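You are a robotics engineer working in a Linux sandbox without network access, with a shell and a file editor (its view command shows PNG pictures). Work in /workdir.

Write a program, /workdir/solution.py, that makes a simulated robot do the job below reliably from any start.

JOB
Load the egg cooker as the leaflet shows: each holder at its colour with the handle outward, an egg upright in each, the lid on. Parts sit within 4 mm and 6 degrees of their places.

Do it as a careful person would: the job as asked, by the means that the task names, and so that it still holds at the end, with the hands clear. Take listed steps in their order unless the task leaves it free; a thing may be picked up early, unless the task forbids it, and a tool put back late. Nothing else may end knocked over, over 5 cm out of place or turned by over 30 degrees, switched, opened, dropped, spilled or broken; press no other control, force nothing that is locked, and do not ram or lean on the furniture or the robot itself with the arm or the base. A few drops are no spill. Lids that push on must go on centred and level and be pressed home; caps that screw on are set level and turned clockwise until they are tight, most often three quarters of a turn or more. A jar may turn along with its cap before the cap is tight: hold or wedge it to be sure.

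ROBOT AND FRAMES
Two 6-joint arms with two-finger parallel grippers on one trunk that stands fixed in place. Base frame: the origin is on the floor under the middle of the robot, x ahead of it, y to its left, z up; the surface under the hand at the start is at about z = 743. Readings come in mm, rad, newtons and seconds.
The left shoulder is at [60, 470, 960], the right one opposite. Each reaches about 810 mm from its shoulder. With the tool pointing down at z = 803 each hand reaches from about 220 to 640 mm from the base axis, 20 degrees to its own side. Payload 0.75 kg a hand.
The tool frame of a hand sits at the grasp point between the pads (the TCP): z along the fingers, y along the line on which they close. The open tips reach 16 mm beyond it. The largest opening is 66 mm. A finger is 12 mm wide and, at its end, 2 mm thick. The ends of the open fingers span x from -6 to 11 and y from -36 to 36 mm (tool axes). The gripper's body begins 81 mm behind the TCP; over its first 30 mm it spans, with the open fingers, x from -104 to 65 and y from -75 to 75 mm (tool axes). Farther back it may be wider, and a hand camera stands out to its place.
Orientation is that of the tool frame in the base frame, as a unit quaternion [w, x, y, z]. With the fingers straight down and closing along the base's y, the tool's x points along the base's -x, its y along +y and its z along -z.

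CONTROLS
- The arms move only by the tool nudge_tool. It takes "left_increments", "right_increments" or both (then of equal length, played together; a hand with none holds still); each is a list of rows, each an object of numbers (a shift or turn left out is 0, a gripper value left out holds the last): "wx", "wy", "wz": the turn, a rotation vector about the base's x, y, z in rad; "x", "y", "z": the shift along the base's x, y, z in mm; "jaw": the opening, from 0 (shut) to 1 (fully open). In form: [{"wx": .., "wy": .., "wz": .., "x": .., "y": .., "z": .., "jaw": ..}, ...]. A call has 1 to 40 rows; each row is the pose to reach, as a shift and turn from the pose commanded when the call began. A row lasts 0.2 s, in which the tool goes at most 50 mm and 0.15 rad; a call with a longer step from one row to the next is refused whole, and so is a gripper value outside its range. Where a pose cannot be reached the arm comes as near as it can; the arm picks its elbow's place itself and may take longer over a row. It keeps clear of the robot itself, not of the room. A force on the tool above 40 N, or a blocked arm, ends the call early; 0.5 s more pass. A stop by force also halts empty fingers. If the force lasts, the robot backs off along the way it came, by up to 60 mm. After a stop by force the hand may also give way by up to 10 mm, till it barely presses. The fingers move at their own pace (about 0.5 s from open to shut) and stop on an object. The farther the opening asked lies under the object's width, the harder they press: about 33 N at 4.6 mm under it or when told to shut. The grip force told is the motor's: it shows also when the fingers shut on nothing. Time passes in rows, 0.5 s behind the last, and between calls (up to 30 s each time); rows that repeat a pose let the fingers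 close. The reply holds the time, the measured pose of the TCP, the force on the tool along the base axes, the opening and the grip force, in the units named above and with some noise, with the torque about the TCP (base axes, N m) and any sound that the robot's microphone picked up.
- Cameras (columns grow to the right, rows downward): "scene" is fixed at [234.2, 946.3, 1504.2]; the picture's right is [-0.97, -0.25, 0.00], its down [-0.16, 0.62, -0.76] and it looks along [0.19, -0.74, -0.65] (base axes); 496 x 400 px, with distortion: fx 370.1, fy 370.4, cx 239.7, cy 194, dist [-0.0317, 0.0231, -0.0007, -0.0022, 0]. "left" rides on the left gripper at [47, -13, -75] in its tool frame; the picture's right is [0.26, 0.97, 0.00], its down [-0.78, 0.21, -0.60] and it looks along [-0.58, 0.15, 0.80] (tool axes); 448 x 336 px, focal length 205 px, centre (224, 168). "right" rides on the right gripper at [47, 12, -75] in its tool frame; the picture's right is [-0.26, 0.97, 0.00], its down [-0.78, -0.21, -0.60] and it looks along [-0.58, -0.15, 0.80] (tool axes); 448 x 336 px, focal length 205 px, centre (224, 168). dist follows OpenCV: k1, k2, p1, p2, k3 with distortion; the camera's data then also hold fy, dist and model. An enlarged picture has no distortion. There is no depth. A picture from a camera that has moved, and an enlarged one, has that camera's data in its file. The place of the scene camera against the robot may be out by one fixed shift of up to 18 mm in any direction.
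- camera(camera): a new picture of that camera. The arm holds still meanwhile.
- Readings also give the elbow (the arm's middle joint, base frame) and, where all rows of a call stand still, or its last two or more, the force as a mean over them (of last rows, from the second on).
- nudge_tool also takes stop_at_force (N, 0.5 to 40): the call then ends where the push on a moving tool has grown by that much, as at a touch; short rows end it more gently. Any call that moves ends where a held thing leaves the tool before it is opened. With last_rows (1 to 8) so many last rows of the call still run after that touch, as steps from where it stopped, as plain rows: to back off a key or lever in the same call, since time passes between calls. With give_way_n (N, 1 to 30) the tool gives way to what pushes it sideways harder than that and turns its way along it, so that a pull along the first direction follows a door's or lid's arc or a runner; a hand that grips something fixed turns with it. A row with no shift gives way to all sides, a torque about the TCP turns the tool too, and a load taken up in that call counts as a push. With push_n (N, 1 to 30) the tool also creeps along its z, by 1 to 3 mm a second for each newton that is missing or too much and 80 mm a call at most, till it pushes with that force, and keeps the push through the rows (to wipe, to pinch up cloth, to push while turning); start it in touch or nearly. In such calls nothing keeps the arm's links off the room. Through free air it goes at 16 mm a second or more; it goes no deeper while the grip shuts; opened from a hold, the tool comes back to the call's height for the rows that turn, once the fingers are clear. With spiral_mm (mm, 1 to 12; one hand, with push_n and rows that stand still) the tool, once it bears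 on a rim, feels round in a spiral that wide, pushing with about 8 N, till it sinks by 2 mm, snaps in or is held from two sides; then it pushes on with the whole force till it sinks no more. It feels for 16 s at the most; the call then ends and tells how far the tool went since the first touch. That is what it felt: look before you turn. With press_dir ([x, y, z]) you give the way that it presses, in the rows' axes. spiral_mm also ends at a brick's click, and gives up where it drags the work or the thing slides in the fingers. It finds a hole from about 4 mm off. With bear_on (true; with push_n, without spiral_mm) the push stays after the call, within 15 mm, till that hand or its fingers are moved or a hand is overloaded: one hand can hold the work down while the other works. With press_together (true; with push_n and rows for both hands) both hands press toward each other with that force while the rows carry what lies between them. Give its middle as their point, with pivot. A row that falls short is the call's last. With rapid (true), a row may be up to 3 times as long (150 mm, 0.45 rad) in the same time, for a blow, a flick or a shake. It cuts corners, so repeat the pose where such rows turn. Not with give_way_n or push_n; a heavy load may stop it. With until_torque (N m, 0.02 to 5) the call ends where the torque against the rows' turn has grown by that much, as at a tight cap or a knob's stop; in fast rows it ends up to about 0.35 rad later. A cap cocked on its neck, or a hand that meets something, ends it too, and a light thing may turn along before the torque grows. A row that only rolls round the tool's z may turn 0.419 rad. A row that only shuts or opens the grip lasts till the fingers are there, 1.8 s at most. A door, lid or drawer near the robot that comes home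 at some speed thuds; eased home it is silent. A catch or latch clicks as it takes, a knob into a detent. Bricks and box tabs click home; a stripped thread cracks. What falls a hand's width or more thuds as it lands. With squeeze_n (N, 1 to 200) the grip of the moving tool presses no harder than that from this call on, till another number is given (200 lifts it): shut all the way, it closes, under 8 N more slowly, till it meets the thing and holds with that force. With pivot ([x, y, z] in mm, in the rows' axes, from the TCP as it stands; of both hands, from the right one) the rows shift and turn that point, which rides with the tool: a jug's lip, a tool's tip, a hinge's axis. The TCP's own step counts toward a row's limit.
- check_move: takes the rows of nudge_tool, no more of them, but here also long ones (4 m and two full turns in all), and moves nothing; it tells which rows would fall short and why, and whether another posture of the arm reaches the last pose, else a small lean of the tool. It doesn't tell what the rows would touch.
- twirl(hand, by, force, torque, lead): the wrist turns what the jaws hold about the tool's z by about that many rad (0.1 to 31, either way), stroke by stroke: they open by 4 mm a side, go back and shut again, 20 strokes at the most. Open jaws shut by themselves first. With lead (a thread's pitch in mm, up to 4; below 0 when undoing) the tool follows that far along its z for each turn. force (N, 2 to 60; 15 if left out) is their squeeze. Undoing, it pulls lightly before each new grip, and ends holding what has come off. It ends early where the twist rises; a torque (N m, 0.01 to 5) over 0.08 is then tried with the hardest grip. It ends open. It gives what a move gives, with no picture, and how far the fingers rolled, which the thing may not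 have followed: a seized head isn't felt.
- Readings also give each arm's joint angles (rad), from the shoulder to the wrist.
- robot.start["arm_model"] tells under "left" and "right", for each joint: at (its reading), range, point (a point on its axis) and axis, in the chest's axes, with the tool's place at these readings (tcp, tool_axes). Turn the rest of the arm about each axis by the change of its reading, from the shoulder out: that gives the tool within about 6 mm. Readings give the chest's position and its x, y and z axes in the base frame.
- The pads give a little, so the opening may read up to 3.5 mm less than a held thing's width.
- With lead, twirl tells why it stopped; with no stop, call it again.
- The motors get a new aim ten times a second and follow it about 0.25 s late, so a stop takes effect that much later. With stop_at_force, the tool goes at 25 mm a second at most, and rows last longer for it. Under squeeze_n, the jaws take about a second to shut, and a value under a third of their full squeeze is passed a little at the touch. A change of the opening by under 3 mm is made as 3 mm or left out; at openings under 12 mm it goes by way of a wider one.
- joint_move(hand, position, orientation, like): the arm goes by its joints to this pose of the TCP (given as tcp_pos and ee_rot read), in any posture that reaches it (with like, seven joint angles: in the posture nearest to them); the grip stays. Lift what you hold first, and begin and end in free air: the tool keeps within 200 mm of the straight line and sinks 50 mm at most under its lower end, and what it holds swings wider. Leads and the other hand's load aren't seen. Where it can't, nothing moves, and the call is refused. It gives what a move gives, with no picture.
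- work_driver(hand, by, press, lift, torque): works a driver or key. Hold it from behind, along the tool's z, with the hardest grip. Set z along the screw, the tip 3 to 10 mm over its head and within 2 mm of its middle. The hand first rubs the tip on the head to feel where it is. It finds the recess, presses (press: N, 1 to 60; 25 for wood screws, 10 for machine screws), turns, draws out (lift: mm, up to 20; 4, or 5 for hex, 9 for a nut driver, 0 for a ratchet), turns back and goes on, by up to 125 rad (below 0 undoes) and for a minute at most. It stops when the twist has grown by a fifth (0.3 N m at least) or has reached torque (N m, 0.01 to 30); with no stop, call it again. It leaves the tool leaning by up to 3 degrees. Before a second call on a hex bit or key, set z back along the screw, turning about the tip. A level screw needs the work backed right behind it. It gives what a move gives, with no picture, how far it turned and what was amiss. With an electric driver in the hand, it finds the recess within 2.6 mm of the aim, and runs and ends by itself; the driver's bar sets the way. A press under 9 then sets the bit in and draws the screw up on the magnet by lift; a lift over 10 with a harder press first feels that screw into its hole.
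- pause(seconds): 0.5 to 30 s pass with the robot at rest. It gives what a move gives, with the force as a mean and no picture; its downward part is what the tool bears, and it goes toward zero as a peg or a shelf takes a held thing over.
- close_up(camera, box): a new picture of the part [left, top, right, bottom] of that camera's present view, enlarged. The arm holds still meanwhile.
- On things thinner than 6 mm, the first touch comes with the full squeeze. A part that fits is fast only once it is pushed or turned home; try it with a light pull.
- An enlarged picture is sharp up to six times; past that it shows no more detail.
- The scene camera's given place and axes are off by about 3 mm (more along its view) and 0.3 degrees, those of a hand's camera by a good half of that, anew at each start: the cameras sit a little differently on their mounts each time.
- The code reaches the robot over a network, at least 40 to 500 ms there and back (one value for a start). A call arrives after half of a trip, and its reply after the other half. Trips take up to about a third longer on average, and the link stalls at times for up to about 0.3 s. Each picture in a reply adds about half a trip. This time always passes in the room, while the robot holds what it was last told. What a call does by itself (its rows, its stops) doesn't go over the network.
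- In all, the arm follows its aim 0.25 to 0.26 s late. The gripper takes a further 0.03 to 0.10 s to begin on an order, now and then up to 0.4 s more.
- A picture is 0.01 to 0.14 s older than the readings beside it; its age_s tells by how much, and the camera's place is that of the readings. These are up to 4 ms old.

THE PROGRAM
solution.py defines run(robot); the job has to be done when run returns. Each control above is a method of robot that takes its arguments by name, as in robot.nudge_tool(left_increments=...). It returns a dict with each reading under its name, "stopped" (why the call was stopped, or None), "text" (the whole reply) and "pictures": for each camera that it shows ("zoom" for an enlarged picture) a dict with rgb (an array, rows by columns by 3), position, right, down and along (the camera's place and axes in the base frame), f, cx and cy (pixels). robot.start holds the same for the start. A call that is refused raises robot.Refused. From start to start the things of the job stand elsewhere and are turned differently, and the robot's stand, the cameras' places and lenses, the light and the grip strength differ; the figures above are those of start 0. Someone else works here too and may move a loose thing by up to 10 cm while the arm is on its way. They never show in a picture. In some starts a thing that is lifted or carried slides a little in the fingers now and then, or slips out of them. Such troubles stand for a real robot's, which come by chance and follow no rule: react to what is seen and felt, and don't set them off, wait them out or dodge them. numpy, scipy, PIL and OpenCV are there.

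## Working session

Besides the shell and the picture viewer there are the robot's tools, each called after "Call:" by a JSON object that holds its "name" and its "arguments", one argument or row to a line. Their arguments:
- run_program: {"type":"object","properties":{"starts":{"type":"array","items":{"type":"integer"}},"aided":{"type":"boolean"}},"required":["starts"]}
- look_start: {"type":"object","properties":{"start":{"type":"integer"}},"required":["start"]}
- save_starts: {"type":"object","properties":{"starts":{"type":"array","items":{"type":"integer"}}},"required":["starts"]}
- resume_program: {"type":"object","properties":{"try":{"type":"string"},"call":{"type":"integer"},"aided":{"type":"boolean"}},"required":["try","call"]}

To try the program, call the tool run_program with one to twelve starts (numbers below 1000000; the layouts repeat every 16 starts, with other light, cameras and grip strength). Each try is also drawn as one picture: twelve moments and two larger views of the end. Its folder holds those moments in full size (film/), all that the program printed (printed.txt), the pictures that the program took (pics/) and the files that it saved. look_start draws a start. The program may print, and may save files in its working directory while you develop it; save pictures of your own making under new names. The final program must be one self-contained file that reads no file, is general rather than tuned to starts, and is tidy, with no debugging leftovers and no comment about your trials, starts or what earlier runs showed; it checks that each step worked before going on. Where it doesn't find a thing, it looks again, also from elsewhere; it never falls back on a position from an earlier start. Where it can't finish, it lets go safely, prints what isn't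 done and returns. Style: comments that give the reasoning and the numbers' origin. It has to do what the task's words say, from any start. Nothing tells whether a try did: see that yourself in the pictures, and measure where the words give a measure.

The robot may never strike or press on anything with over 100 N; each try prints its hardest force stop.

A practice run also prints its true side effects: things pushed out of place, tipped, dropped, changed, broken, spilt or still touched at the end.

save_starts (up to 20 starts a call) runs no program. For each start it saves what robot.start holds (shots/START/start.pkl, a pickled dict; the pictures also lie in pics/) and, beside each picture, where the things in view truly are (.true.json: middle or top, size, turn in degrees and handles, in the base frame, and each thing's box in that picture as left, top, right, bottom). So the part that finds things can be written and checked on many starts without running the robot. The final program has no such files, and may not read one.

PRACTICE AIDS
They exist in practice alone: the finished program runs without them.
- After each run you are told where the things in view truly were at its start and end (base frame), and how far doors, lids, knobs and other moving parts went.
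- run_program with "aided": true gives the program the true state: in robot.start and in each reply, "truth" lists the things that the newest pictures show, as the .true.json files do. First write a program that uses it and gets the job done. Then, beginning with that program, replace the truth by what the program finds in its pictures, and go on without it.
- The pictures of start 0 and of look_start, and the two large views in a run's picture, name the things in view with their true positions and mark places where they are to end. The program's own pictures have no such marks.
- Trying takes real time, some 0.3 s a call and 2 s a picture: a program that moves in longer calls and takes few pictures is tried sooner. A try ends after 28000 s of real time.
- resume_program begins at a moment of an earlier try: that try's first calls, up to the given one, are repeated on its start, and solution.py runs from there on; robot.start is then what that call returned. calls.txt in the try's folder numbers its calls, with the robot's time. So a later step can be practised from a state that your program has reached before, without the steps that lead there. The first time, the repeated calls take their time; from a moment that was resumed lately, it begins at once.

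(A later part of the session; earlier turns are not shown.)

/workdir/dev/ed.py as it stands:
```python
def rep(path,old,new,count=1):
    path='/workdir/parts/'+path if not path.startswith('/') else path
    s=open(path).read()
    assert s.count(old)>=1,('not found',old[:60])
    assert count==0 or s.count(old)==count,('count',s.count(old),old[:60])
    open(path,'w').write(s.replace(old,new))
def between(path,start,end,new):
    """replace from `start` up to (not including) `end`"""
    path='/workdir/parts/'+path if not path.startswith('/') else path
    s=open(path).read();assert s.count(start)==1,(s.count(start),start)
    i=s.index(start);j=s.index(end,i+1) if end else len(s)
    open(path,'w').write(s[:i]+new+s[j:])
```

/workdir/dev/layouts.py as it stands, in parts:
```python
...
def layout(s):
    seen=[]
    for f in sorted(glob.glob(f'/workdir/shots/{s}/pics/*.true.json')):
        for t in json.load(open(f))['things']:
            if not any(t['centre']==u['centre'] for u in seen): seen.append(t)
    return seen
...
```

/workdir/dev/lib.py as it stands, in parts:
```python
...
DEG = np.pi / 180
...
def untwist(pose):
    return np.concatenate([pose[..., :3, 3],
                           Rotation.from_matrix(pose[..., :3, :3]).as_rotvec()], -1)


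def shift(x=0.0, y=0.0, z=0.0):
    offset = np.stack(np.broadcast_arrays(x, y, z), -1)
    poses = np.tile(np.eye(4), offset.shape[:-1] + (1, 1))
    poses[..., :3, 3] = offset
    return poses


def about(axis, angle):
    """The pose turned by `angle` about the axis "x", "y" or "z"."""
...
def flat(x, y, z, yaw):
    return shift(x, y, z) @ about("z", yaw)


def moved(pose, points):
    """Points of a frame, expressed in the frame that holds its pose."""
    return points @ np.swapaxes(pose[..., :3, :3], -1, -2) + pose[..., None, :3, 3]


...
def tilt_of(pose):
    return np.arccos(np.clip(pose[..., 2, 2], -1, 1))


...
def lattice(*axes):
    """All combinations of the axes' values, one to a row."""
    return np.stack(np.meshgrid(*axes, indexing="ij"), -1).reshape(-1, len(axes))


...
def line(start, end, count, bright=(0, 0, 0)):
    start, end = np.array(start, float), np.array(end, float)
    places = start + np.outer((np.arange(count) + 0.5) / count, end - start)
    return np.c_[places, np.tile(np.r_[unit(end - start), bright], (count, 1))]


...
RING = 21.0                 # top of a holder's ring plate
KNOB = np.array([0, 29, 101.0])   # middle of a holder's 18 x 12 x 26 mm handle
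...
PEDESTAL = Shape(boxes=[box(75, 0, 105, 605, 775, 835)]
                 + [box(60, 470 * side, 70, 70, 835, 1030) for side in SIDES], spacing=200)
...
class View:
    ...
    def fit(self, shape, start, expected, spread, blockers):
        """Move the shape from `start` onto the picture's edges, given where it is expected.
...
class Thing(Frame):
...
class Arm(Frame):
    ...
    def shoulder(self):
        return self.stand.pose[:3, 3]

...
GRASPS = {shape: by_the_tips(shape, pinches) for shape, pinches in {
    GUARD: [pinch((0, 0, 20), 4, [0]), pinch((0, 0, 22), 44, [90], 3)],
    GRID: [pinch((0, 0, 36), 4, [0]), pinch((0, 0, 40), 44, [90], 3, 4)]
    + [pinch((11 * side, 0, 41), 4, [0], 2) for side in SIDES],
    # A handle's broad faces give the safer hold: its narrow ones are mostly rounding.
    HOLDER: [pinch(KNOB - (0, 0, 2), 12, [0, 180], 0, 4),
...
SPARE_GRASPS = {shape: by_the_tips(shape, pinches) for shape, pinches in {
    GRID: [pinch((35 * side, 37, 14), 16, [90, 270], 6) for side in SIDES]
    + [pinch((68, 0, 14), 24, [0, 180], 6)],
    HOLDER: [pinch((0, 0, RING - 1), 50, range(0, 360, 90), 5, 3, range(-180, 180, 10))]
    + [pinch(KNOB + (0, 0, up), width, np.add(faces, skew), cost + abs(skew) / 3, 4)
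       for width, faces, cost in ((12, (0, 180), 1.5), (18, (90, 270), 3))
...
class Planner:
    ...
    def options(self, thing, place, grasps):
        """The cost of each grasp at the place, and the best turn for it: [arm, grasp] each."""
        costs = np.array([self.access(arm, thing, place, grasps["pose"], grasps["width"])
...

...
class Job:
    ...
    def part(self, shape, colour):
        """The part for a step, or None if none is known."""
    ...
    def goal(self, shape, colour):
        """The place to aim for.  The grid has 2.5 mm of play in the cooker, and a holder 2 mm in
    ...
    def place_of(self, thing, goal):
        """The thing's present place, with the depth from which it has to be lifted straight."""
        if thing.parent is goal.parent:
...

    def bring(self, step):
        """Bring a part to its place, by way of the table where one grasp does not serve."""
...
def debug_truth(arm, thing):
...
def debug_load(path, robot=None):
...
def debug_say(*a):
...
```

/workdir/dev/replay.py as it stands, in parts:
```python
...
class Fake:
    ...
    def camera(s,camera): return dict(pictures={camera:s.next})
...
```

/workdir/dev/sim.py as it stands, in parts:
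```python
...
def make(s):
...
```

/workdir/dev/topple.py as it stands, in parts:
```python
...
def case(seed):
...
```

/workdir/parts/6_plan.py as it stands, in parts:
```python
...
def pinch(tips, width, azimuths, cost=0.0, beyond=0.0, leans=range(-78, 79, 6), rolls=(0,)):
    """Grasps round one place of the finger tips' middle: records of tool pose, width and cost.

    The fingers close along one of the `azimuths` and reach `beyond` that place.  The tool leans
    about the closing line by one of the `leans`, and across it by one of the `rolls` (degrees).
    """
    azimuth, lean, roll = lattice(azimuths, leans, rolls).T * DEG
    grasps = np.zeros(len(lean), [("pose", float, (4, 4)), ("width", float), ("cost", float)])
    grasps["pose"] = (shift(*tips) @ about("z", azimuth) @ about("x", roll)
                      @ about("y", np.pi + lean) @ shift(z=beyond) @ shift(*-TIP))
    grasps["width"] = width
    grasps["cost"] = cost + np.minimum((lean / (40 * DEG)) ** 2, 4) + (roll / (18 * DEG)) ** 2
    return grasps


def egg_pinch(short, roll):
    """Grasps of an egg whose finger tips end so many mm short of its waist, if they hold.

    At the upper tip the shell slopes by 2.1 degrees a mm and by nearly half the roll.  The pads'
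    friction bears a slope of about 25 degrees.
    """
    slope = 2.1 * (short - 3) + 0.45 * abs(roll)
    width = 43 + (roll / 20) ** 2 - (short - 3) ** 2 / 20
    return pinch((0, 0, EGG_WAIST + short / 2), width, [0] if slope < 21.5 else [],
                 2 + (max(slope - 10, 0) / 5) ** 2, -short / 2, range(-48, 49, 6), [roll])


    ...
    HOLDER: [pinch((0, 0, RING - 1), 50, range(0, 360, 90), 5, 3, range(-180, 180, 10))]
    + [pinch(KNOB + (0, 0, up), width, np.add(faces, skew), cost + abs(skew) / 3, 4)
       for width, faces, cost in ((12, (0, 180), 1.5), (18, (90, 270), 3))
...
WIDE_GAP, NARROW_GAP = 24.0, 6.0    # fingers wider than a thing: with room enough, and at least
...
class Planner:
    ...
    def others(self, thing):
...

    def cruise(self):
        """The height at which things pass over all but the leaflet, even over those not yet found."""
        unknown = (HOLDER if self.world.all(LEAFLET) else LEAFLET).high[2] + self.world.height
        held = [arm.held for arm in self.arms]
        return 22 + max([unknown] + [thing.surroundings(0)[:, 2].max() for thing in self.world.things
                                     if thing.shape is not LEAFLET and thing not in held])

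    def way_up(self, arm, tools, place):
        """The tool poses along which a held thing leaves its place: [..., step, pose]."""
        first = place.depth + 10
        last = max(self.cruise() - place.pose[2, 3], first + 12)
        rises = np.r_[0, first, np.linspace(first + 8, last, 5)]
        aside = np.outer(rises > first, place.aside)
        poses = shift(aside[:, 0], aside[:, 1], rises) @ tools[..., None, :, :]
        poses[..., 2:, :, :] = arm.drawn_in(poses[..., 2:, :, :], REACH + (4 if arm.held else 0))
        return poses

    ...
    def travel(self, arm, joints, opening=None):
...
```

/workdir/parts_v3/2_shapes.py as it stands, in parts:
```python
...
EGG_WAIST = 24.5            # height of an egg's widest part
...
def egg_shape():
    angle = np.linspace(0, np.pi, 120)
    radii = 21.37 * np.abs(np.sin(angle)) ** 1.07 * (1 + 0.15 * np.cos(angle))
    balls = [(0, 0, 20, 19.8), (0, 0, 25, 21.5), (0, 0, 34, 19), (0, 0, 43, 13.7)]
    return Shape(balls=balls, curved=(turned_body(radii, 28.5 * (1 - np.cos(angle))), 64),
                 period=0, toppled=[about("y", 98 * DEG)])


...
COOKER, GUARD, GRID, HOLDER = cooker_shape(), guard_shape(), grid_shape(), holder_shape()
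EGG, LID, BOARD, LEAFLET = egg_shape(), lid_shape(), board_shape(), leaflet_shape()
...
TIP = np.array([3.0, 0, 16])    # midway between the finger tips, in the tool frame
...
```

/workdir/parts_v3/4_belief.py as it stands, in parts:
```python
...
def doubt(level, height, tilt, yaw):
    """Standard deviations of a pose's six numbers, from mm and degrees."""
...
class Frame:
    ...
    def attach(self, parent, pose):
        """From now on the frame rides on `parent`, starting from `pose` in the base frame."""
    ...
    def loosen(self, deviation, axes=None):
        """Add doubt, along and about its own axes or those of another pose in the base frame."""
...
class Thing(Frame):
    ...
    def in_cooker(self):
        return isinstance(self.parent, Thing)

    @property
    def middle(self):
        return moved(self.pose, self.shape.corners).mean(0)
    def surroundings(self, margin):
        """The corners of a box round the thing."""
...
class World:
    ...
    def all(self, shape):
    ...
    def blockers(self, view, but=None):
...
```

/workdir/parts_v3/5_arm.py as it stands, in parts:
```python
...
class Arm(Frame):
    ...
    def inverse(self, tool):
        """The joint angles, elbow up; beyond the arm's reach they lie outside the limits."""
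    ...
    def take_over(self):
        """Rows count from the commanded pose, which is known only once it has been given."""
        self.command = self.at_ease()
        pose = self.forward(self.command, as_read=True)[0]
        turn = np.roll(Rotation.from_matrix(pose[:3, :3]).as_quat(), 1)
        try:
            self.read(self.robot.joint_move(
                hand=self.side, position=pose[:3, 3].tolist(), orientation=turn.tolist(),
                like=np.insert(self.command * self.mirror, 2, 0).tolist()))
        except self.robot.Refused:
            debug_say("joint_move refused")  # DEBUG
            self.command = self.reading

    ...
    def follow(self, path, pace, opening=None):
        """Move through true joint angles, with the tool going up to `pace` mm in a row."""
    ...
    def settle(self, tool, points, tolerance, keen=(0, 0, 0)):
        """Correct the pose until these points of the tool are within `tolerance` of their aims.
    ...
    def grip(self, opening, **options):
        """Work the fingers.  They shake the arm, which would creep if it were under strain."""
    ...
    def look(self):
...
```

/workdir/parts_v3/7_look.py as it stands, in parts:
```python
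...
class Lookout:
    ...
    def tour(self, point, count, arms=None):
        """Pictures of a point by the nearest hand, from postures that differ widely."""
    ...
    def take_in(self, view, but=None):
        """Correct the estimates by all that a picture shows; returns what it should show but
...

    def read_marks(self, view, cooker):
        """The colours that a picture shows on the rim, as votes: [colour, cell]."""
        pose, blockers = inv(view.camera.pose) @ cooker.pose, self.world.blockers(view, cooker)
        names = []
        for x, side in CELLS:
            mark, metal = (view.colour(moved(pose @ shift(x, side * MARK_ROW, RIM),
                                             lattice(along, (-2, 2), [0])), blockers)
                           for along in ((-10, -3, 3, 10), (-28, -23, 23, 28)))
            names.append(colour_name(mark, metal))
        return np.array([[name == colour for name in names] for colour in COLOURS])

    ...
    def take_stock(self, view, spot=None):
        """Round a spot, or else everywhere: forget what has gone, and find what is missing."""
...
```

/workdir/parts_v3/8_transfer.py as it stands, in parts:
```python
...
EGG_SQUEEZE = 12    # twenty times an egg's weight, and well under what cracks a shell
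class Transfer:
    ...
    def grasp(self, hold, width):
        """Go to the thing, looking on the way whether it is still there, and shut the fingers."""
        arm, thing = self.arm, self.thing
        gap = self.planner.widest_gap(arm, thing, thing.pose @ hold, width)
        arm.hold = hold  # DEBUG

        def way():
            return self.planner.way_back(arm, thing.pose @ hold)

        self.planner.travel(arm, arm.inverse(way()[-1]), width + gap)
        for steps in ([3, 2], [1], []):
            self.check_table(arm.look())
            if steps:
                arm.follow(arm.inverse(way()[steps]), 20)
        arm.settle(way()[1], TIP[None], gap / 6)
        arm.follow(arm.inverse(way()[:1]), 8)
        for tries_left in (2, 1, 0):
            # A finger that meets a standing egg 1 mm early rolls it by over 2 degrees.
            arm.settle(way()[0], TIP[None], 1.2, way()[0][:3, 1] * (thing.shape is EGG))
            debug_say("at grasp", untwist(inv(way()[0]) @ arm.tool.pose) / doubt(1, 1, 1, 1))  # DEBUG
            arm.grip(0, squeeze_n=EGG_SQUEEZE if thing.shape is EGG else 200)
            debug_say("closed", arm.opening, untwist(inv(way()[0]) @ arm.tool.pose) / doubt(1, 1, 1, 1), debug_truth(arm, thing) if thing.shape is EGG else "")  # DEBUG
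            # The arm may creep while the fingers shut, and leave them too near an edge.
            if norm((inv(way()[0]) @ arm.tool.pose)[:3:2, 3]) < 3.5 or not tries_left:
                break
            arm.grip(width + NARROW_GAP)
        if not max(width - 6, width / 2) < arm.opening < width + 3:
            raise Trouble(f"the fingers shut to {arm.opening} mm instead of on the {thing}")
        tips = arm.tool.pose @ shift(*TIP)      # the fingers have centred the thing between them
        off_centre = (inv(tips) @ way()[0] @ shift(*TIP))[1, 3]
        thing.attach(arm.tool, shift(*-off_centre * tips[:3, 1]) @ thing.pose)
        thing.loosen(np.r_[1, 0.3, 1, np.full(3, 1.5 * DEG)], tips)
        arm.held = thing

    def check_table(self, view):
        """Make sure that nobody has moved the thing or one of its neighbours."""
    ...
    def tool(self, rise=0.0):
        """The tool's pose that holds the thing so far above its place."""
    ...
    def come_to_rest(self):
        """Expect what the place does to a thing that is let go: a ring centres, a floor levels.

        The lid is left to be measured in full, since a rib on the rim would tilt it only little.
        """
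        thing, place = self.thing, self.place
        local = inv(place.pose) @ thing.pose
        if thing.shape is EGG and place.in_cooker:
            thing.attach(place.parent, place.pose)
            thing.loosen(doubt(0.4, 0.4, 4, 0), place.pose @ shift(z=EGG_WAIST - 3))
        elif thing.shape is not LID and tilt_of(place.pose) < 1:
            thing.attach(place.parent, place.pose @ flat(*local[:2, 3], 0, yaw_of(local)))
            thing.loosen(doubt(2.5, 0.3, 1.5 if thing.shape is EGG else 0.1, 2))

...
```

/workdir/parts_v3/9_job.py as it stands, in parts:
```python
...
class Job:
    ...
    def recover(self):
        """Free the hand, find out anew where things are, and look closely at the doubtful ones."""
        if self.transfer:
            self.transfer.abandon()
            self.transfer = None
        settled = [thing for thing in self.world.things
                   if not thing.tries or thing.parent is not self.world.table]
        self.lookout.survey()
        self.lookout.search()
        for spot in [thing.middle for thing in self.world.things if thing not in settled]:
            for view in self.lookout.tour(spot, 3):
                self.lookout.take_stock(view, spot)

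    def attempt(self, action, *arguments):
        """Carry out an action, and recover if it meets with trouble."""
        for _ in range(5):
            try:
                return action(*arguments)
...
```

```bash
cd /workdir/dev && export OMP_NUM_THREADS=1 && python3 - <<'E'
from ed import *
rep('6_plan.py','2 + (max(slope - 10, 0) / 5) ** 2, -short','2 + (max(slope - 10, 0) / 5) ** 3, -short')
rep('2_shapes.py','toppled=[about("y", 98 * DEG)]','toppled=[about("y", 90 * DEG)]')
rep('4_belief.py','''        return isinstance(self.parent, Thing)

    @property
    def middle''','''        support = self.parent
        return isinstance(support, Thing) and (support.shape is COOKER or support.in_cooker)

    @property
    def middle''')
between('6_plan.py','''    def cruise(self):''','''    def way_up(''','''    def cruise(self):
        """The height at which things pass over all but the leaflet, even if not yet found."""
        carried = next((arm.held for arm in self.arms if arm.held), None)
        tops = [thing.surroundings(0)[:, 2].max() for thing in self.others(carried)
                if thing.shape is not LEAFLET]
        unknown = HOLDER if self.world.all(LEAFLET) else LEAFLET
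        return 22 + max(tops + [self.world.height + unknown.high[2]])

''')
rep('5_arm.py','''        """Rows count from the commanded pose, which is known only once it has been given."""''',
'''        """Command the present pose outright, since rows count from the commanded pose.

        It is unknown at first, and the sum of some hundred calls strays from it by millimetres.
        """''')
between('8_transfer.py','''        self.planner.travel(arm, arm.inverse(way()[-1]), width + gap)''','''        if not max(width - 6''','''        self.planner.travel(arm, arm.inverse(way()[-1]), width + gap)
        arm.take_over()
        for steps in ([3, 2], [1], []):
            self.check_table(arm.look())
            if steps:
                arm.follow(arm.inverse(way()[steps]), 20)
        arm.settle(way()[1], TIP[None], gap / 6)
        arm.follow(arm.inverse(way()[:1]), 8)
        is_egg = thing.shape is EGG
        for tries_left in (2, 1, 0):
            # A finger that meets a standing egg 1 mm early rolls it by over 2 degrees.
            arm.settle(way()[0], TIP[None], 1.2, way()[0][:3, 1] * is_egg)
            debug_say("at grasp", untwist(inv(way()[0]) @ arm.tool.pose) / doubt(1, 1, 1, 1))  # DEBUG
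            arm.grip(0, squeeze_n=EGG_SQUEEZE if is_egg else 200)
            debug_say("closed", arm.opening, untwist(inv(way()[0]) @ arm.tool.pose) / doubt(1, 1, 1, 1), debug_truth(arm, thing) if thing.shape is EGG else "")  # DEBUG
            # The arm may creep while the fingers shut, and leave them too near an edge.  Then they
            # take a new grip, except on an egg, which might fall over meanwhile.
            if is_egg or not tries_left or norm((inv(way()[0]) @ arm.tool.pose)[:3:2, 3]) < 3.5:
                break
            arm.grip(width + NARROW_GAP)
''')
rep('8_transfer.py','''            thing.attach(place.parent, place.pose)
            thing.loosen(doubt(0.4, 0.4, 4, 0), place.pose @ shift(z=EGG_WAIST - 3))
''','''            thing.attach(place.parent, place.pose)
            thing.loosen(doubt(0.6, 0.8, 2.5, 0), place.pose @ shift(z=EGG_WAIST))
            place.parent.loosen(doubt(1, 0, 0, 1))      # the light holder may have given way
''')
rep('7_look.py','''    def read_marks(''','''    def tell_ends(self, egg):
        """A lying egg looks much the same end for end, so enlarged pictures have to tell."""
        ends = np.array([np.eye(4), shift(z=EGG.high[2]) @ about("y", np.pi)])
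        hits, spread = np.zeros(2), np.diag(doubt(2, 2, 5, 5) ** 2)
        for view in self.tour(egg.middle, 3):
            self.take_in(view)
            view = view.camera.view(egg.surroundings(8), 3)
            hits += [view.fit(EGG, pose, pose, spread, self.world.blockers(view, egg))[3]
                     for pose in inv(view.camera.pose) @ egg.pose @ ends]
        debug_say("ends", hits)  # DEBUG
        if hits.argmax():
            egg.attach(egg.parent, egg.pose @ ends[1])
            egg.loosen(doubt(5, 2, 4, 8), shift(*egg.middle))

    def read_marks(''')
rep('9_job.py','''                self.lookout.take_stock(view, spot)

''','''                self.lookout.take_stock(view, spot)
        for egg in self.world.all(EGG):
            if tilt_of(egg.pose) > 45 * DEG:
                self.lookout.tell_ends(egg)

''')
E
cat topple.py why.py; cd ..; python3 build.py lib
```

```text
from corner import *
kind=sys.argv[1];rng=np.random.default_rng(int(sys.argv[2]))
def case(seed):
    rng=np.random.default_rng(seed)
    s=int(rng.choice([0,1,2,3,5,6,9,10,11,12,14,15]));shape={'h':HOLDER,'e':EGG,'m':HOLDER}[kind]
    step=(shape,COLOURS[rng.integers(6)]);job=setup(s,step);th=job.part(*step);w=job.world
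    home=th.pose[:3,3].copy() if rng.random()<.6 or kind=='m' else np.array([300,0,0.])
    while True:
        a=rng.uniform(0,7);r=rng.uniform(20,100);rest=shape.rests[0 if kind=='m' else rng.integers(1,len(shape.rests))]
        p=flat(home[0]+r*np.cos(a),home[1]+r*np.sin(a),w.height,yaw_of(th.pose)+rng.uniform(-.5,.5) if kind=='m' else rng.uniform(0,7))@rest
        c=clearance(moved(p,shape.skin)[None],job.planner.others(th))[0]
        if c>(8 if kind=='m' else 1): break
    th.attach(w.table,p)
    return s,job,step,th,c,[i for i,x in enumerate(shape.rests) if x is rest][0]
if __name__=='__main__':
  for seed in range(int(sys.argv[2]),int(sys.argv[3])):
    s,job,step,th,c,k=case(seed);t=time.time()
    d=min(norm(th.middle-a.shoulder) for a in job.arms)
    print(seed,s,step[1],th.middle[:2].round(),'rest',k,'clear',round(c),'dist',round(d),bring(job,step,th),round(time.time()-t),flush=True)
from sim import *
def why(job,thing,place,top=8,G=None):
    pl=job.planner;G=GRASPS[thing.shape] if G is None else G
    for arm in job.arms:
        tools=place.pose@place.turns()[:,None]@G['pose']
        ok0=arm.allows(arm.inverse(tools),0); ok1=arm.allows(arm.inverse(tools),1)
        back=pl.way_back(arm,tools);up=pl.way_up(arm,tools,place)
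        okb=arm.allows(arm.inverse(back)).all(2);oku=arm.allows(arm.inverse(up)).all(2)
        acc=pl.access(arm,thing,place,G['pose'],G['width'])
        print(arm.side,'n',ok0.size,'reach0',ok0.sum(),'reach1',ok1.sum(),'back',okb.sum(),'up',oku.sum(),'both',(okb&oku).sum())
        rows=[]
        for t,g in zip(*np.nonzero(ok0)):
            j=arm.inverse(np.concatenate([back[t,g],up[t,g]]));op=G['width'][g]+place.gap*(np.arange(12)<5)
            if len(rows)>400: break
            r=arm.room(j,op,pl.others(thing))
            who=[(str(o),round(float(arm.room(j,op,[o]).min()),1)) for o in pl.others(thing) if norm(o.middle-thing.middle)<350]
            ps=up[t,g]@inv(G['pose'][g]);cl=clearance(moved(ps,thing.shape.skin),pl.others(thing));sw=norm(ps[:,:2,3]-place.pose[:2,3],axis=1)
            rows.append((r.min(),f"t{t} w{G['width'][g]} z={tools[t,g,:3,2].round(2).tolist()} ok={int(ok1[t,g])}{int(okb[t,g])}{int(oku[t,g])} acc {acc[t,g]:.1f} room {r.round().astype(int)} {[w for w in who if w[1]<8]} j={j[0].round(2).tolist()} cl {cl.round()} sway {sw.round()}"))
        for r in sorted(rows,reverse=True)[:top]: print('   ',r[1])
if __name__=='__main__':
  for s in map(int,sys.argv[1:]):
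    job=make(s);th=job.part(HOLDER,'white');print(s,th.pose[:3,3],yaw_of(th.pose)/DEG,'knob',moved(th.pose,KNOB))
    why(job,th,job.place_of(th,job.goal(HOLDER,'white')),4)
```

```bash
cd /workdir/dev && export OMP_NUM_THREADS=1 && cat corner.py | head -20; cat > noway.py <<'E'
import sys
from topple import *
import lib
def draw(job,th,name):
    im=np.full((700,700,3),255,np.uint8); c=th.middle
    def px(p): return np.c_[350-(p[:,1]-c[1])*1.4,350-(p[:,0]-c[0])*1.4].astype(np.int32)
    for t in job.world.things+[Thing(PEDESTAL,job.world.table,np.eye(4))]:
        col=(0,0,255) if t is th else (0,0,0)
        for b in t.shape.boxes: cv2.polylines(im,[cv2.convexHull(px(moved(t.pose,lattice(*zip(b[:3],b[3:])))))],True,col,1)
        if t.shape is EGG: cv2.polylines(im,[cv2.convexHull(px(moved(t.pose,t.shape.skin)))],True,col,1)
    for a in job.arms: cv2.line(im,tuple(map(int,px(c[None])[0])),tuple(map(int,px(a.shoulder[None])[0])),(0,200,0),1)
    cv2.putText(im,name,(5,30),0,1,(255,0,0),2)
    return cv2.resize(im,(400,400),interpolation=cv2.INTER_AREA)
ims=[]
for seed in map(int,sys.argv[2:]):
    s,job,step,th,c,k=case(seed);pl=job.planner;goal=job.goal(*step);start=job.place_of(th,goal)
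    ims.append(draw(job,th,f'{seed} L{s} r{k}'))
    G=np.concatenate([GRASPS[th.shape],SPARE_GRASPS[th.shape]])
    take=pl.options(th,start,G)[0]
    d=min(norm(th.middle-a.shoulder) for a in job.arms)
    print(seed,s,step[1],th.middle[:2].round(),'rest',k,'clear',round(c),'dist',round(d),'take',take.min(1),np.isfinite(take).sum(1),flush=True)
while len(ims)%4: ims.append(ims[0]*0)
cv2.imwrite(f'/tmp/nw_{kind}.png',np.vstack([np.hstack(ims[i:i+4]) for i in range(0,len(ims),4)]))
E
(timeout 550 python3 topple.py e 0 24 > /tmp/a.txt & timeout 550 python3 noway.py h 0 16 27 30 36 45 46 54 > /tmp/b.txt; wait); cat /tmp/a.txt /tmp/b.txt
```

```text
from sim import *
def setup(s,upto):
    job=make(s)
    for st in STEPS:
        if st==upto: break
        th=job.part(*st);g=job.goal(*st);th.attach(g.parent,g.pose)
    return job
def best(job,step,beyond,rise,gap,reserve,rolls=np.arange(-30,31,3),side=0,eggs=True):
    th=job.part(*step);place=job.goal(*step);pl=job.planner
    az,lean,roll=lattice(np.arange(0,360,5),np.arange(-45,46,3),rolls).T*DEG
    tools=place.pose@shift(z=EGG_WAIST+rise)@about('z',az)@about('x',roll)@about('y',np.pi+lean)@shift(side,0,beyond)@shift(*-TIP)
    out=[]
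    others=[o for o in pl.others(th) if norm(o.middle-place.pose[:3,3])<200 and (eggs or o.shape is not EGG)]
    for arm in job.arms:
        j=arm.inverse(tools);ok=arm.allows(j,reserve)&arm.allows(arm.inverse(shift(z=16)@tools),reserve)
        if not ok.any(): out.append('-');continue
        idx=np.flatnonzero(ok)
        r=np.concatenate([arm.room(j[p],43+gap,others) for p in np.array_split(idx,1+len(idx)//2000)])
        k=idx[r.argmax()]
        sk=hand_skin(43+gap);d=clearance(moved(tools[k],sk)[:,None],others);o=np.argsort(d)[:3]
0 14 green [ 659. -311.] rest 1 clear 6 dist 652 R2[17s]L0>12(r-3,z11) 31
1 6 green [352.  80.] rest 1 clear 25 dist 531 L1[22s]L0>2 33
2 14 white [ 494. -305.] rest 1 clear 13 dist 506 R1[15s]L0>1 22
3 12 black [ 426. -359.] rest 1 clear 25 dist 430 R1L0>2 21
4 11 red [ 745. -323.] rest 1 clear 25 dist 728 R1[19s]L0>7(r6,z8) 30
5 11 yellow [260. -20.] rest 1 clear 25 dist 530 L1L0>2 14
6 6 green [ 569. -266.] rest 1 clear 25 dist 587 R2[19s]R0[22s]L0>2 51
7 15 green [326. -30.] rest 1 clear 25 dist 550 R1[19s]L0[15s]>10(r24,z3) 34
8 11 white [247.  66.] rest 1 clear 25 dist 486 L1L0>1 12
9 6 red [ 735. -434.] rest 1 clear 25 dist 707 R16[23s]R0[26s]L0>2 61
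10 12 red [ 783. -307.] rest 1 clear 25 dist 766 R1[20s]L0>2 32
11 1 black [ 587. -455.] rest 1 clear 25 dist 568 R1[18s]L0>2 28
12 10 white [310.  32.] rest 1 clear 25 dist 544 L1L0>1 14
13 14 red [332. -24.] rest 1 clear 25 dist 559 L1[22s]L0[22s]L0>10(r6,z8) 55
14 1 yellow [ 754. -403.] rest 1 clear 25 dist 728 R2L0>1 17
15 15 yellow [284.  17.] rest 1 clear 25 dist 542 L1L0L0>2 19
16 9 green [ 619. -182.] rest 1 clear 25 dist 662 R1[22s]L0>2 36
0 14 green [ 647. -175.] rest 2 clear 25 dist 687 take [inf inf] [0 0]
16 9 green [628. -68.] rest 3 clear 23 dist 728 take [inf inf] [0 0]
27 0 yellow [355.  32.] rest 3 clear 18 dist 568 take [inf inf] [0 0]
30 1 white [675. -30.] rest 1 clear 25 dist 785 take [inf inf] [0 0]
36 5 white [685. -50.] rest 4 clear 25 dist 776 take [inf inf] [0 0]
45 15 green [ 700. -169.] rest 3 clear 25 dist 736 take [inf inf] [0 0]
46 9 red [668. 114.] rest 1 clear 25 dist 734 take [inf inf] [0 0]
54 3 white [665. -97.] rest 3 clear 2 dist 742 take [inf inf] [0 0]
```

View /tmp/nw_h.png

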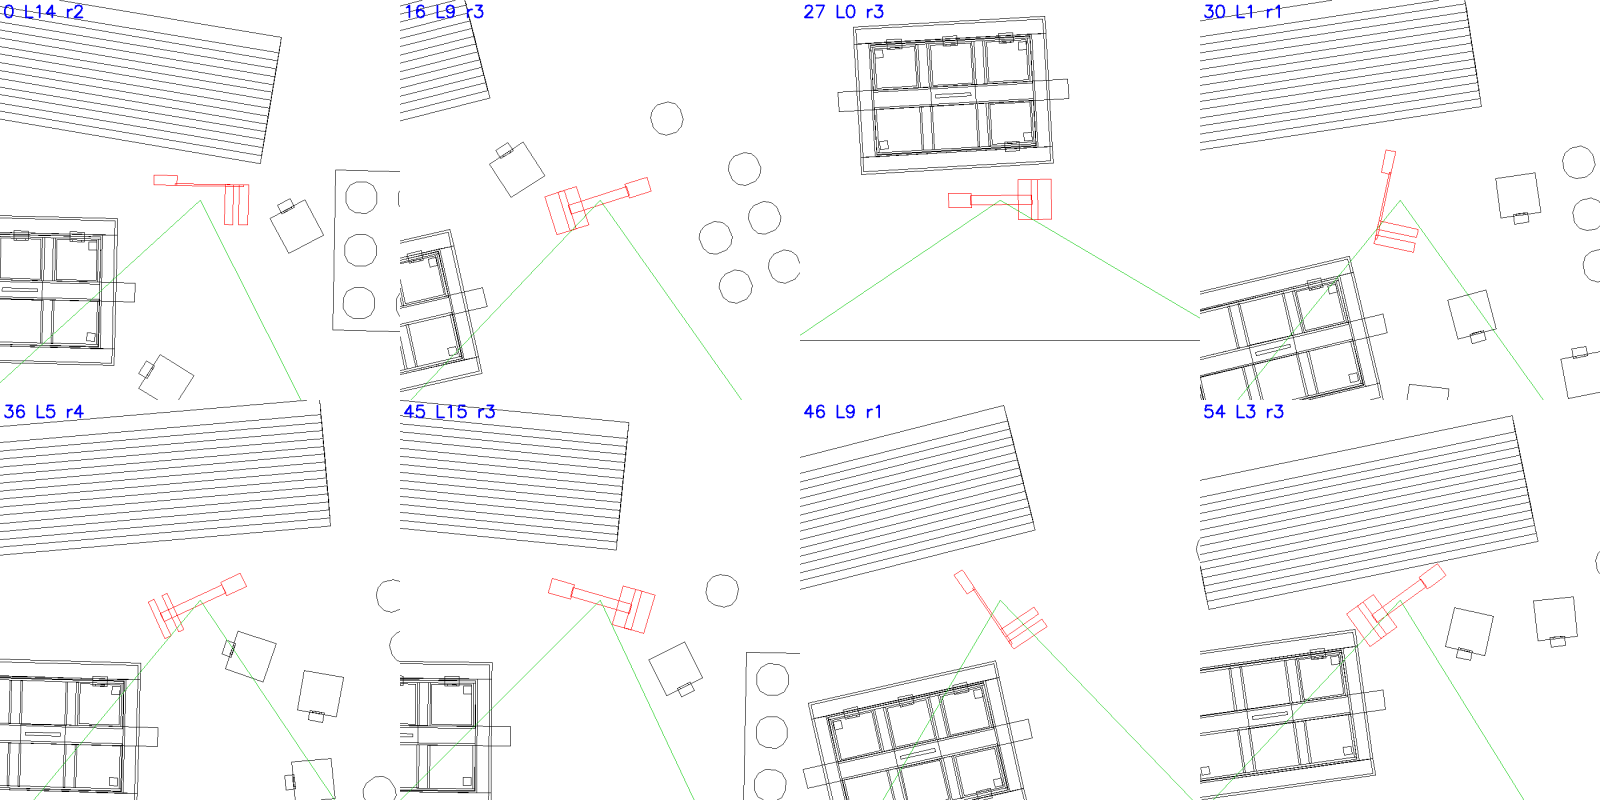

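```bash
cd /workdir/dev && export OMP_NUM_THREADS=1 && python3 - <<'E'
from ed import *
rep('6_plan.py','''    grasps["cost"] = cost + np.minimum((lean / (40 * DEG)) ** 2, 4) + (roll / (18 * DEG)) ** 2
''','''    grasps["cost"] = cost + np.minimum((np.c_[lean / 40, roll / 18] / DEG) ** 2, 4).sum(1)
''')
rep('6_plan.py','''    + [pinch(KNOB + (0, 0, up), width''','''    + [pinch((17 * i, 17 * j, RING / 2), RING, [0], 2, 0, range(-180, 180, 12), (-90, 90))
       for i in SIDES for j in SIDES]
    + [pinch(KNOB + (0, 0, up), width''')
E
cd ..; python3 build.py lib; cd dev; cat > l7.py <<'E'
from corner import *
def draw(job,th,name,sc=1.2):
    im=np.full((900,900,3),255,np.uint8); c=th.middle-(120,0,0)
    def px(p): return np.c_[450-(p[:,1]-c[1])*sc,450-(p[:,0]-c[0])*sc].astype(np.int32)
    for t in job.world.things+[Thing(PEDESTAL,job.world.table,np.eye(4))]:
        col=(0,0,255) if t is th else (0,0,0)
        for b in t.shape.boxes: cv2.polylines(im,[cv2.convexHull(px(moved(t.pose,lattice(*zip(b[:3],b[3:])))))],True,col,1)
        if t.shape is EGG: cv2.polylines(im,[cv2.convexHull(px(moved(t.pose,t.shape.skin)))],True,col,1)
        if t.colour: cv2.putText(im,t.colour,tuple(map(int,px(t.middle[None])[0])),0,.6,(255,0,0),1)
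    for a in job.arms: cv2.line(im,tuple(map(int,px(th.middle[None])[0])),tuple(map(int,px(a.shoulder[None])[0])),(0,200,0),1)
    return im
if __name__=='__main__':
    job=debug_load('../runs/022_start7/job00.pkl')
    class A: pass
    job.arms=[A(),A()]; job.arms[0].shoulder=np.array([60,470,960.]); job.arms[1].shoulder=np.array([60,-470,960.])
    th=[t for t in job.world.things if t.colour=='white'][0]
    print(moved(th.pose,KNOB),th.pose[:3,3],[norm(moved(th.pose,KNOB)-a.shoulder) for a in job.arms])
    cv2.imwrite('/tmp/v.png',draw(job,th,''))
E
python3 l7.py; cat > /tmp/t.py <<'E'
import sys; sys.path.insert(0,'/workdir/dev')
from topple import *
for seed in map(int,sys.argv[2:]):
    s,job,step,th,c,k=case(seed);print(seed,k,bring(job,step,th),flush=True)
E
(timeout 500 python3 /tmp/t.py h 0 16 27 30 > /tmp/a.txt & timeout 500 python3 /tmp/t.py h 36 45 46 54 > /tmp/b.txt; wait); cat /tmp/a.txt /tmp/b.txt
```

```text
0 2 R3R2R0>0w12
16 3 R3R2L0>0w12
27 3 L3L2L0>0w12
30 1 NOWAY
36 4 NOWAY
45 3 NOWAY
46 1 NOWAY
54 3 NOWAYTraceback (most recent call last):
  File "/workdir/dev/l7.py", line 16, in <module>
    th=[t for t in job.world.things if t.colour=='white'][0]
                                       ^^^^^^^^
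  File "/workdir/dev/lib.py", line 660, in colour
    return max(self.votes, key=self.votes.get, default=None)
               ^^^^^^^^^^
AttributeError: 'Thing' object has no attribute 'votes'
```

View /tmp/v.png

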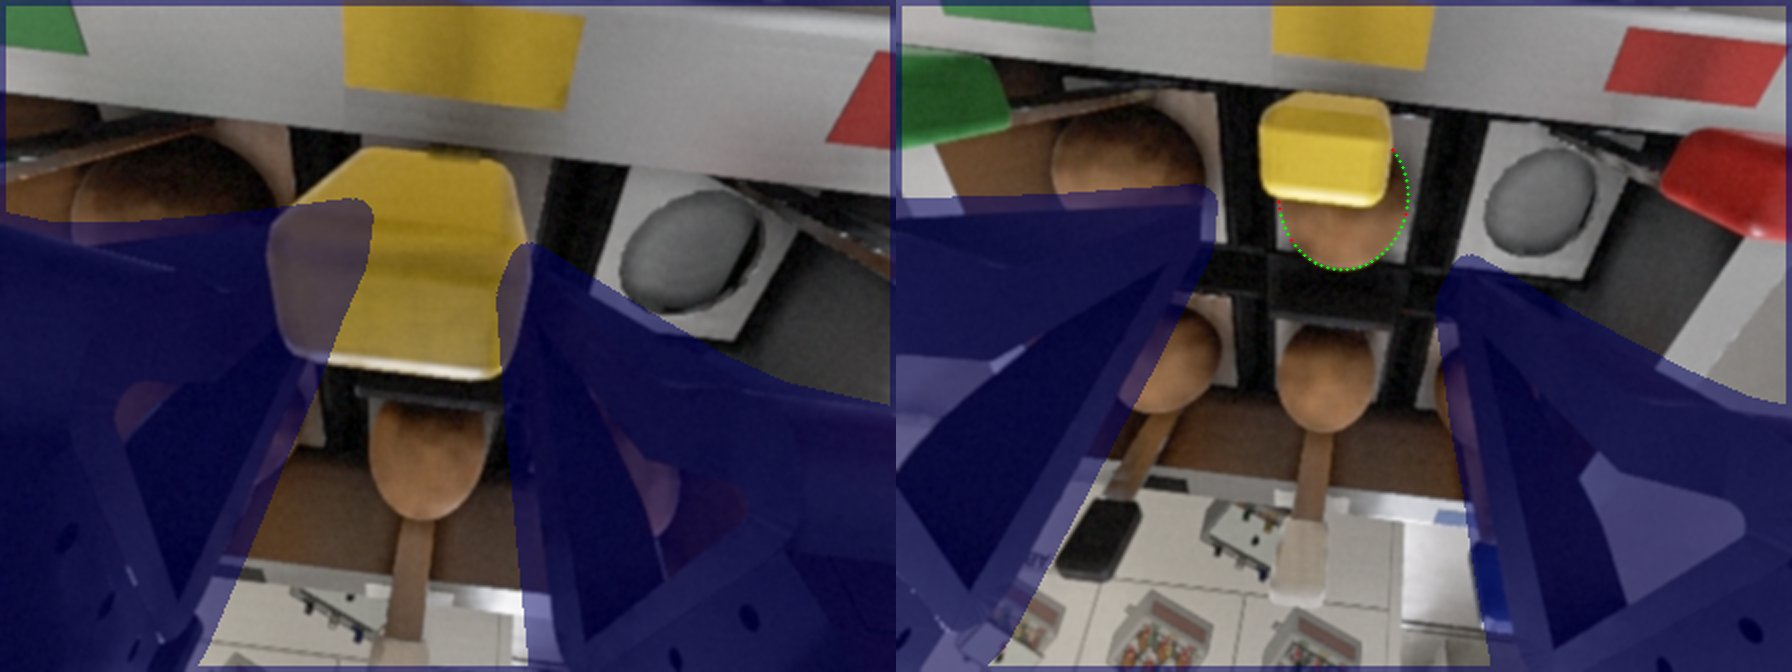

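```bash
cd /workdir/dev && export OMP_NUM_THREADS=1 && python3 - <<'E'
from l7 import *
ims=[]
for s in (7,23):
    job=make(s);th=job.part(HOLDER,'white');ims.append(draw(job,th,'',1.0))
cv2.imwrite('/tmp/v2.png',np.hstack(ims))
for s in (7,23,39,55,71,87,103,500007):
    for t in layout(s):
        if 'holder' in t['name'] and 'grid' not in t['name']:
            p=flat(*t['centre'][:2],t['centre'][2]-57,t['yaw']*DEG)@shift(y=-5);k=moved(p,KNOB)[0]
            d=[round(norm(k-a.shoulder)) for a in job.arms]
            if min(d)>700: print(s,t['name'],t['centre'],t['yaw'],k,d)
E
```

```text
7 white egg holder [749.0, 3.0, 803.0] -74.0 [772.1   9.6 847. ] [855, 866]
23 white egg holder [702.0, 55.0, 801.0] -74.0 [725.1  61.6 845. ] [789, 859]
39 white egg holder [702.0, 55.0, 790.0] -74.0 [725.1  61.6 834. ] [791, 861]
55 white egg holder [749.0, 3.0, 804.0] -74.0 [772.1   9.6 848. ] [855, 866]
71 white egg holder [702.0, 55.0, 788.0] -74.0 [725.1  61.6 832. ] [791, 861]
87 white egg holder [702.0, 55.0, 797.0] -74.0 [725.1  61.6 841. ] [789, 860]
103 white egg holder [749.0, 3.0, 792.0] -74.0 [772.1   9.6 836. ] [857, 867]
500007 red egg holder [664.0, -88.0, 807.0] 68.0 [641.7 -79.  851. ] [807, 709]
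500007 white egg holder [754.0, 103.0, 807.0] -74.0 [777.1 109.6 851. ] [810, 928]
```

View /tmp/v2.png

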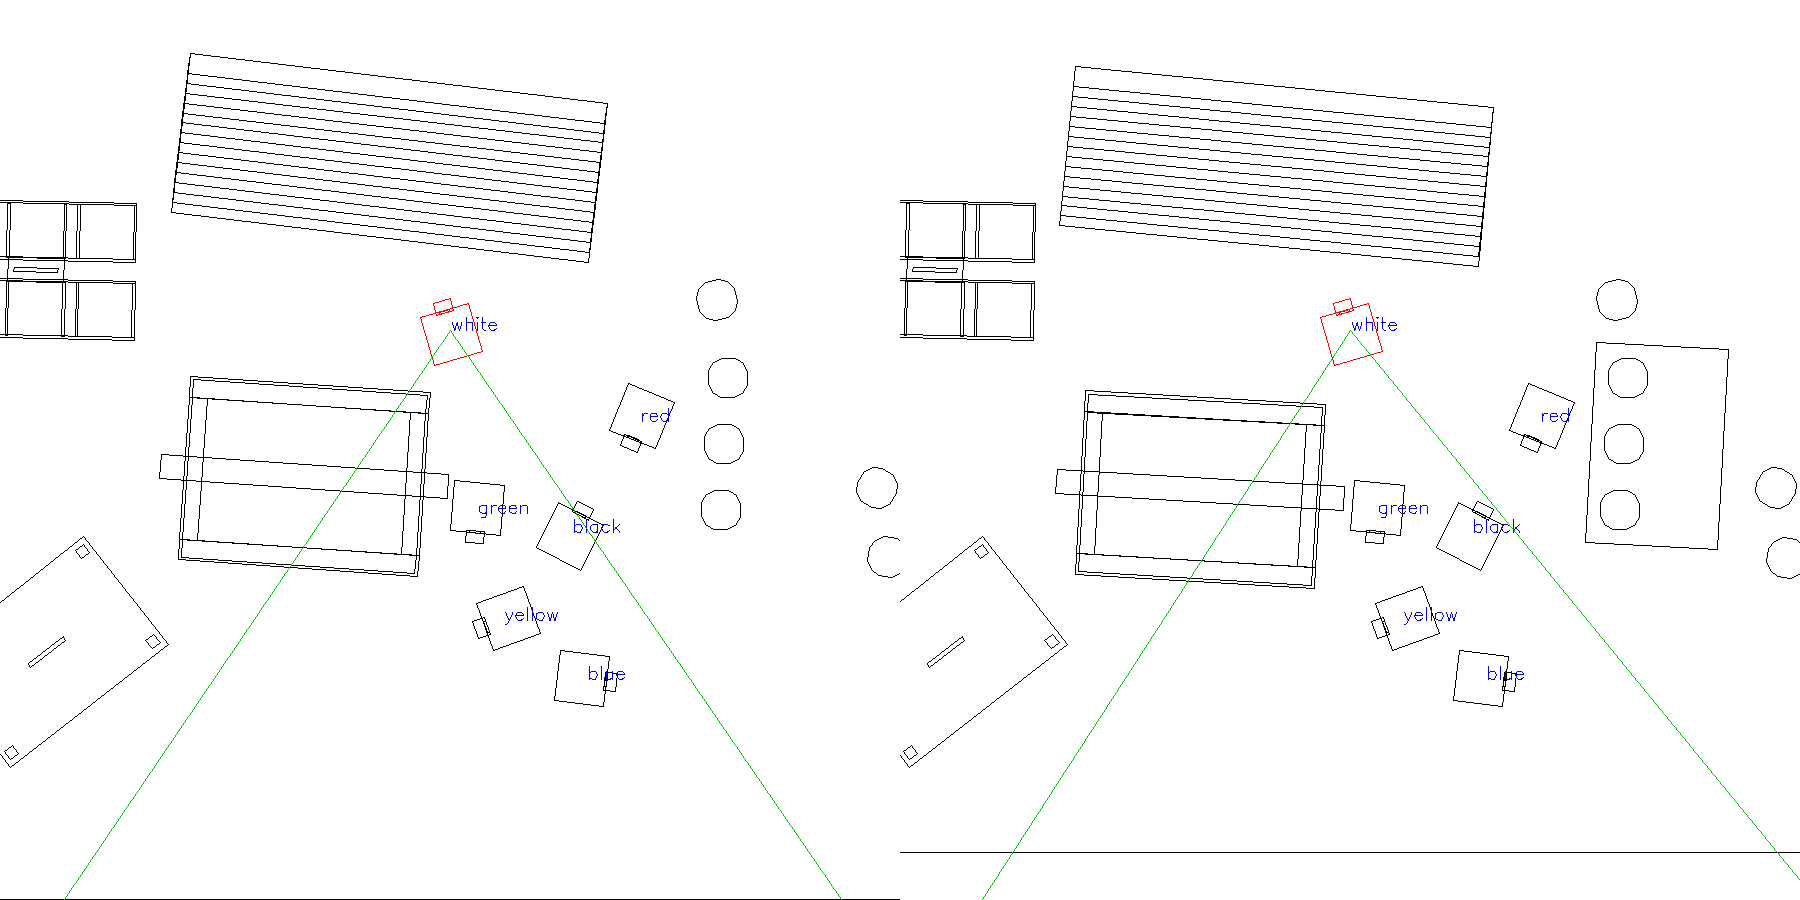

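```bash
cd /workdir && for s in 3 15 0 5 9 10 11 14; do echo "== $s: $(grep -h 'misfit the holder' runs/029_start$s/log.txt | head -8 | sed 's/.*misfit the holder//; s/for the //; s/ mark//; s/\[.*//' | tr '\n' ' ')"; done; grep -v "fit#" runs/029_start15/log.txt | awk '/^\[17[0-9][0-9]\]/,/^\[1926\]/' | cut -c1-150 | tail -32
```

```text
== 3:  grid 0.03   white 0.27   blue 0.2   black 0.78   green 0.24   red 0.86   yellow 0.84   red 0.9  
== 15:  grid 0.18   black 0.33   white 0.16   blue 0.1   yellow 0.81   red 1.29   red 1.32   green 0.65  
== 0:  grid 0.25   black 0.15   white 0.62   blue 0.51   green 0.09   yellow 0.18   red 0.23  
== 5:  grid 0.13   black 0.45   white 0.05   blue 0.16   green 0.1   yellow 0.28   red 0.03  
== 9:  grid 0.31   black 0.15   white 0.2   blue 0.38   green 0.21   yellow 0.1   red 0.17  
== 10:  grid 0.4   grid 0.23   black 0.17   white 0.31   blue 0.58   green 0.26   yellow 0.09   red 0.46  
== 11:  grid 0.29   black 0.11   white 0.34   blue 0.19   green 0.32   yellow 0.08   red 0.39  
== 14:  grid 0.27   grid 0.37   black 0.56   white 0.14   blue 0.54   green 0.29   yellow 0.26   red 0.13  
[1804] in hand True 16.8 [ 0.5 -0.1  0.9  0.8 -0.2  0.5] 
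[1806] down 30.0 [-0.5  0.8 27.   0.4  0.2 -0.2] [0.6, 0.3, -3.4]
[1806] in hand True 16.8 [ 0.3  0.1  1.5  0.8 -0.1  0.4] est [486.   18.1 871.4] tilt 0.4 truth [([482.0, 18.0, 872.0], 1, 89.0)]
[1806] hover [-0.   0.9 28.3  0.4  0.2 -0.3]
[1808] down 10.0 [ 3.8 -1.1 23.  -1.2 -0.5  0.2] [-0.4, 2.4, 14.2]
[1808] in hand True 17.0 [-0.2  1.9  0.7  1.9  0.2  0.2] 
[1809] down 30.0 [-0.2  3.  25.1  0.3  0.1 -0.1] [5.1, 9.3, -1.3]
[1809] in hand True 16.8 [-0.4  1.8  0.5  1.9  0.3  0.2] est [484.2  17.6 867.7] tilt 0.4 truth [([480.0, 17.0, 867.0], 1, 89.0)]
[1811] hover [ 0.4  1.4 28.2  0.   0.2  0.1]
[1812] down 10.0 [ 1.2 -0.7 22.4 -1.1 -0.3  0.4] [-1.0, 1.7, 12.2]
[1812] in hand True 17.0 [-0.6  3.6 -0.1  3.1  0.4  0.2] 
[1814] down 30.0 [-1.8  2.3 28.7  0.3  0.1 -0.3] [1.1, 0.8, -3.2]
[1814] in hand True 17.0 [-0.6  4.1  0.1  3.2  0.4  0.1] est [483.9  16.5 871.7] tilt 0.5 truth [([480.0, 16.0, 871.0], 1, 89.0)]
[1821] hover [ 0.7  2.3 29.2  0.1 -0.1  0. ]
[1822] down 10.0 [ 1.9  0.  22.1 -0.7 -0.5  0.3] [-1.5, -1.1, 8.9]
[1822] in hand True 17.0 [-1.1  4.8 -0.2  3.6  0.6  0. ] 
[1824] down 30.0 [ 0.5  1.2 28.4  0.2  0.  -0.2] [1.1, 2.1, -2.6]
[1824] TROUBLE the green holder does not go down into its place
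[1829] in hand True 17.0 [-1.3  5.  -0.2  3.5  0.8  0. ] est [483.4  18.3 977.9] tilt 0.9 truth [([480.0, 18.0, 977.0], 1, 89.0)]
[1829] put costs 0.009999941689511115
[1832] in hand True 17.0 [-1.1  5.2  0.1  3.2  0.7  0.2] est [294.9  -2.1 978.6] tilt 0.2 truth [([292.0, -2.0, 978.0], 1, 60.0)]
[1832] put costs 0.00025414904937987986
[1837] in hand True 17.0 [-1.1  5.2  0.1  3.2  0.7  0.2] est [297.1   4.1 810.2] tilt 0.5 truth [([295.0, 3.0, 808.0], 1, 60.0)]
[1843] hover [-0.6 -0.5  6.   0.2  0.1 -0.1]
[1844] hover [-0.3 -0.4  2.2  0.2  0.2 -0.1]
[1844] down 0 [ 0.8  0.2 -0.1 -0.1 -0.1  0.2] [-1.4, 2.0, 3.4]
[1845] press 2.5 [ 0.1  1.   0.  -0.1 -0.1  0.4] [-1.4, -2.7, 5.0]
[1845] before release 
[1852] left True [ 0.4  0.4 -0.  -0.  -0.   0.3] est [300.5   3.  801.9] tilt 0.0 truth [([297.0, 2.0, 801.0], 0, 60.0)]
[1898] plan red holder take [0.  6.1] leave [ 0.  12.5] -> left 0.0 goal lean/roll [-0.  0.] w 12.0 tips [ 0. 29. 95.] 1
[1924] at grasp [-0.8  0.5  2.2 -0.5  0.1  0.8]
[1926] closed 11.1 [ 1.2 -1.2  5.9 -0.1  1.3  1.4] 
```

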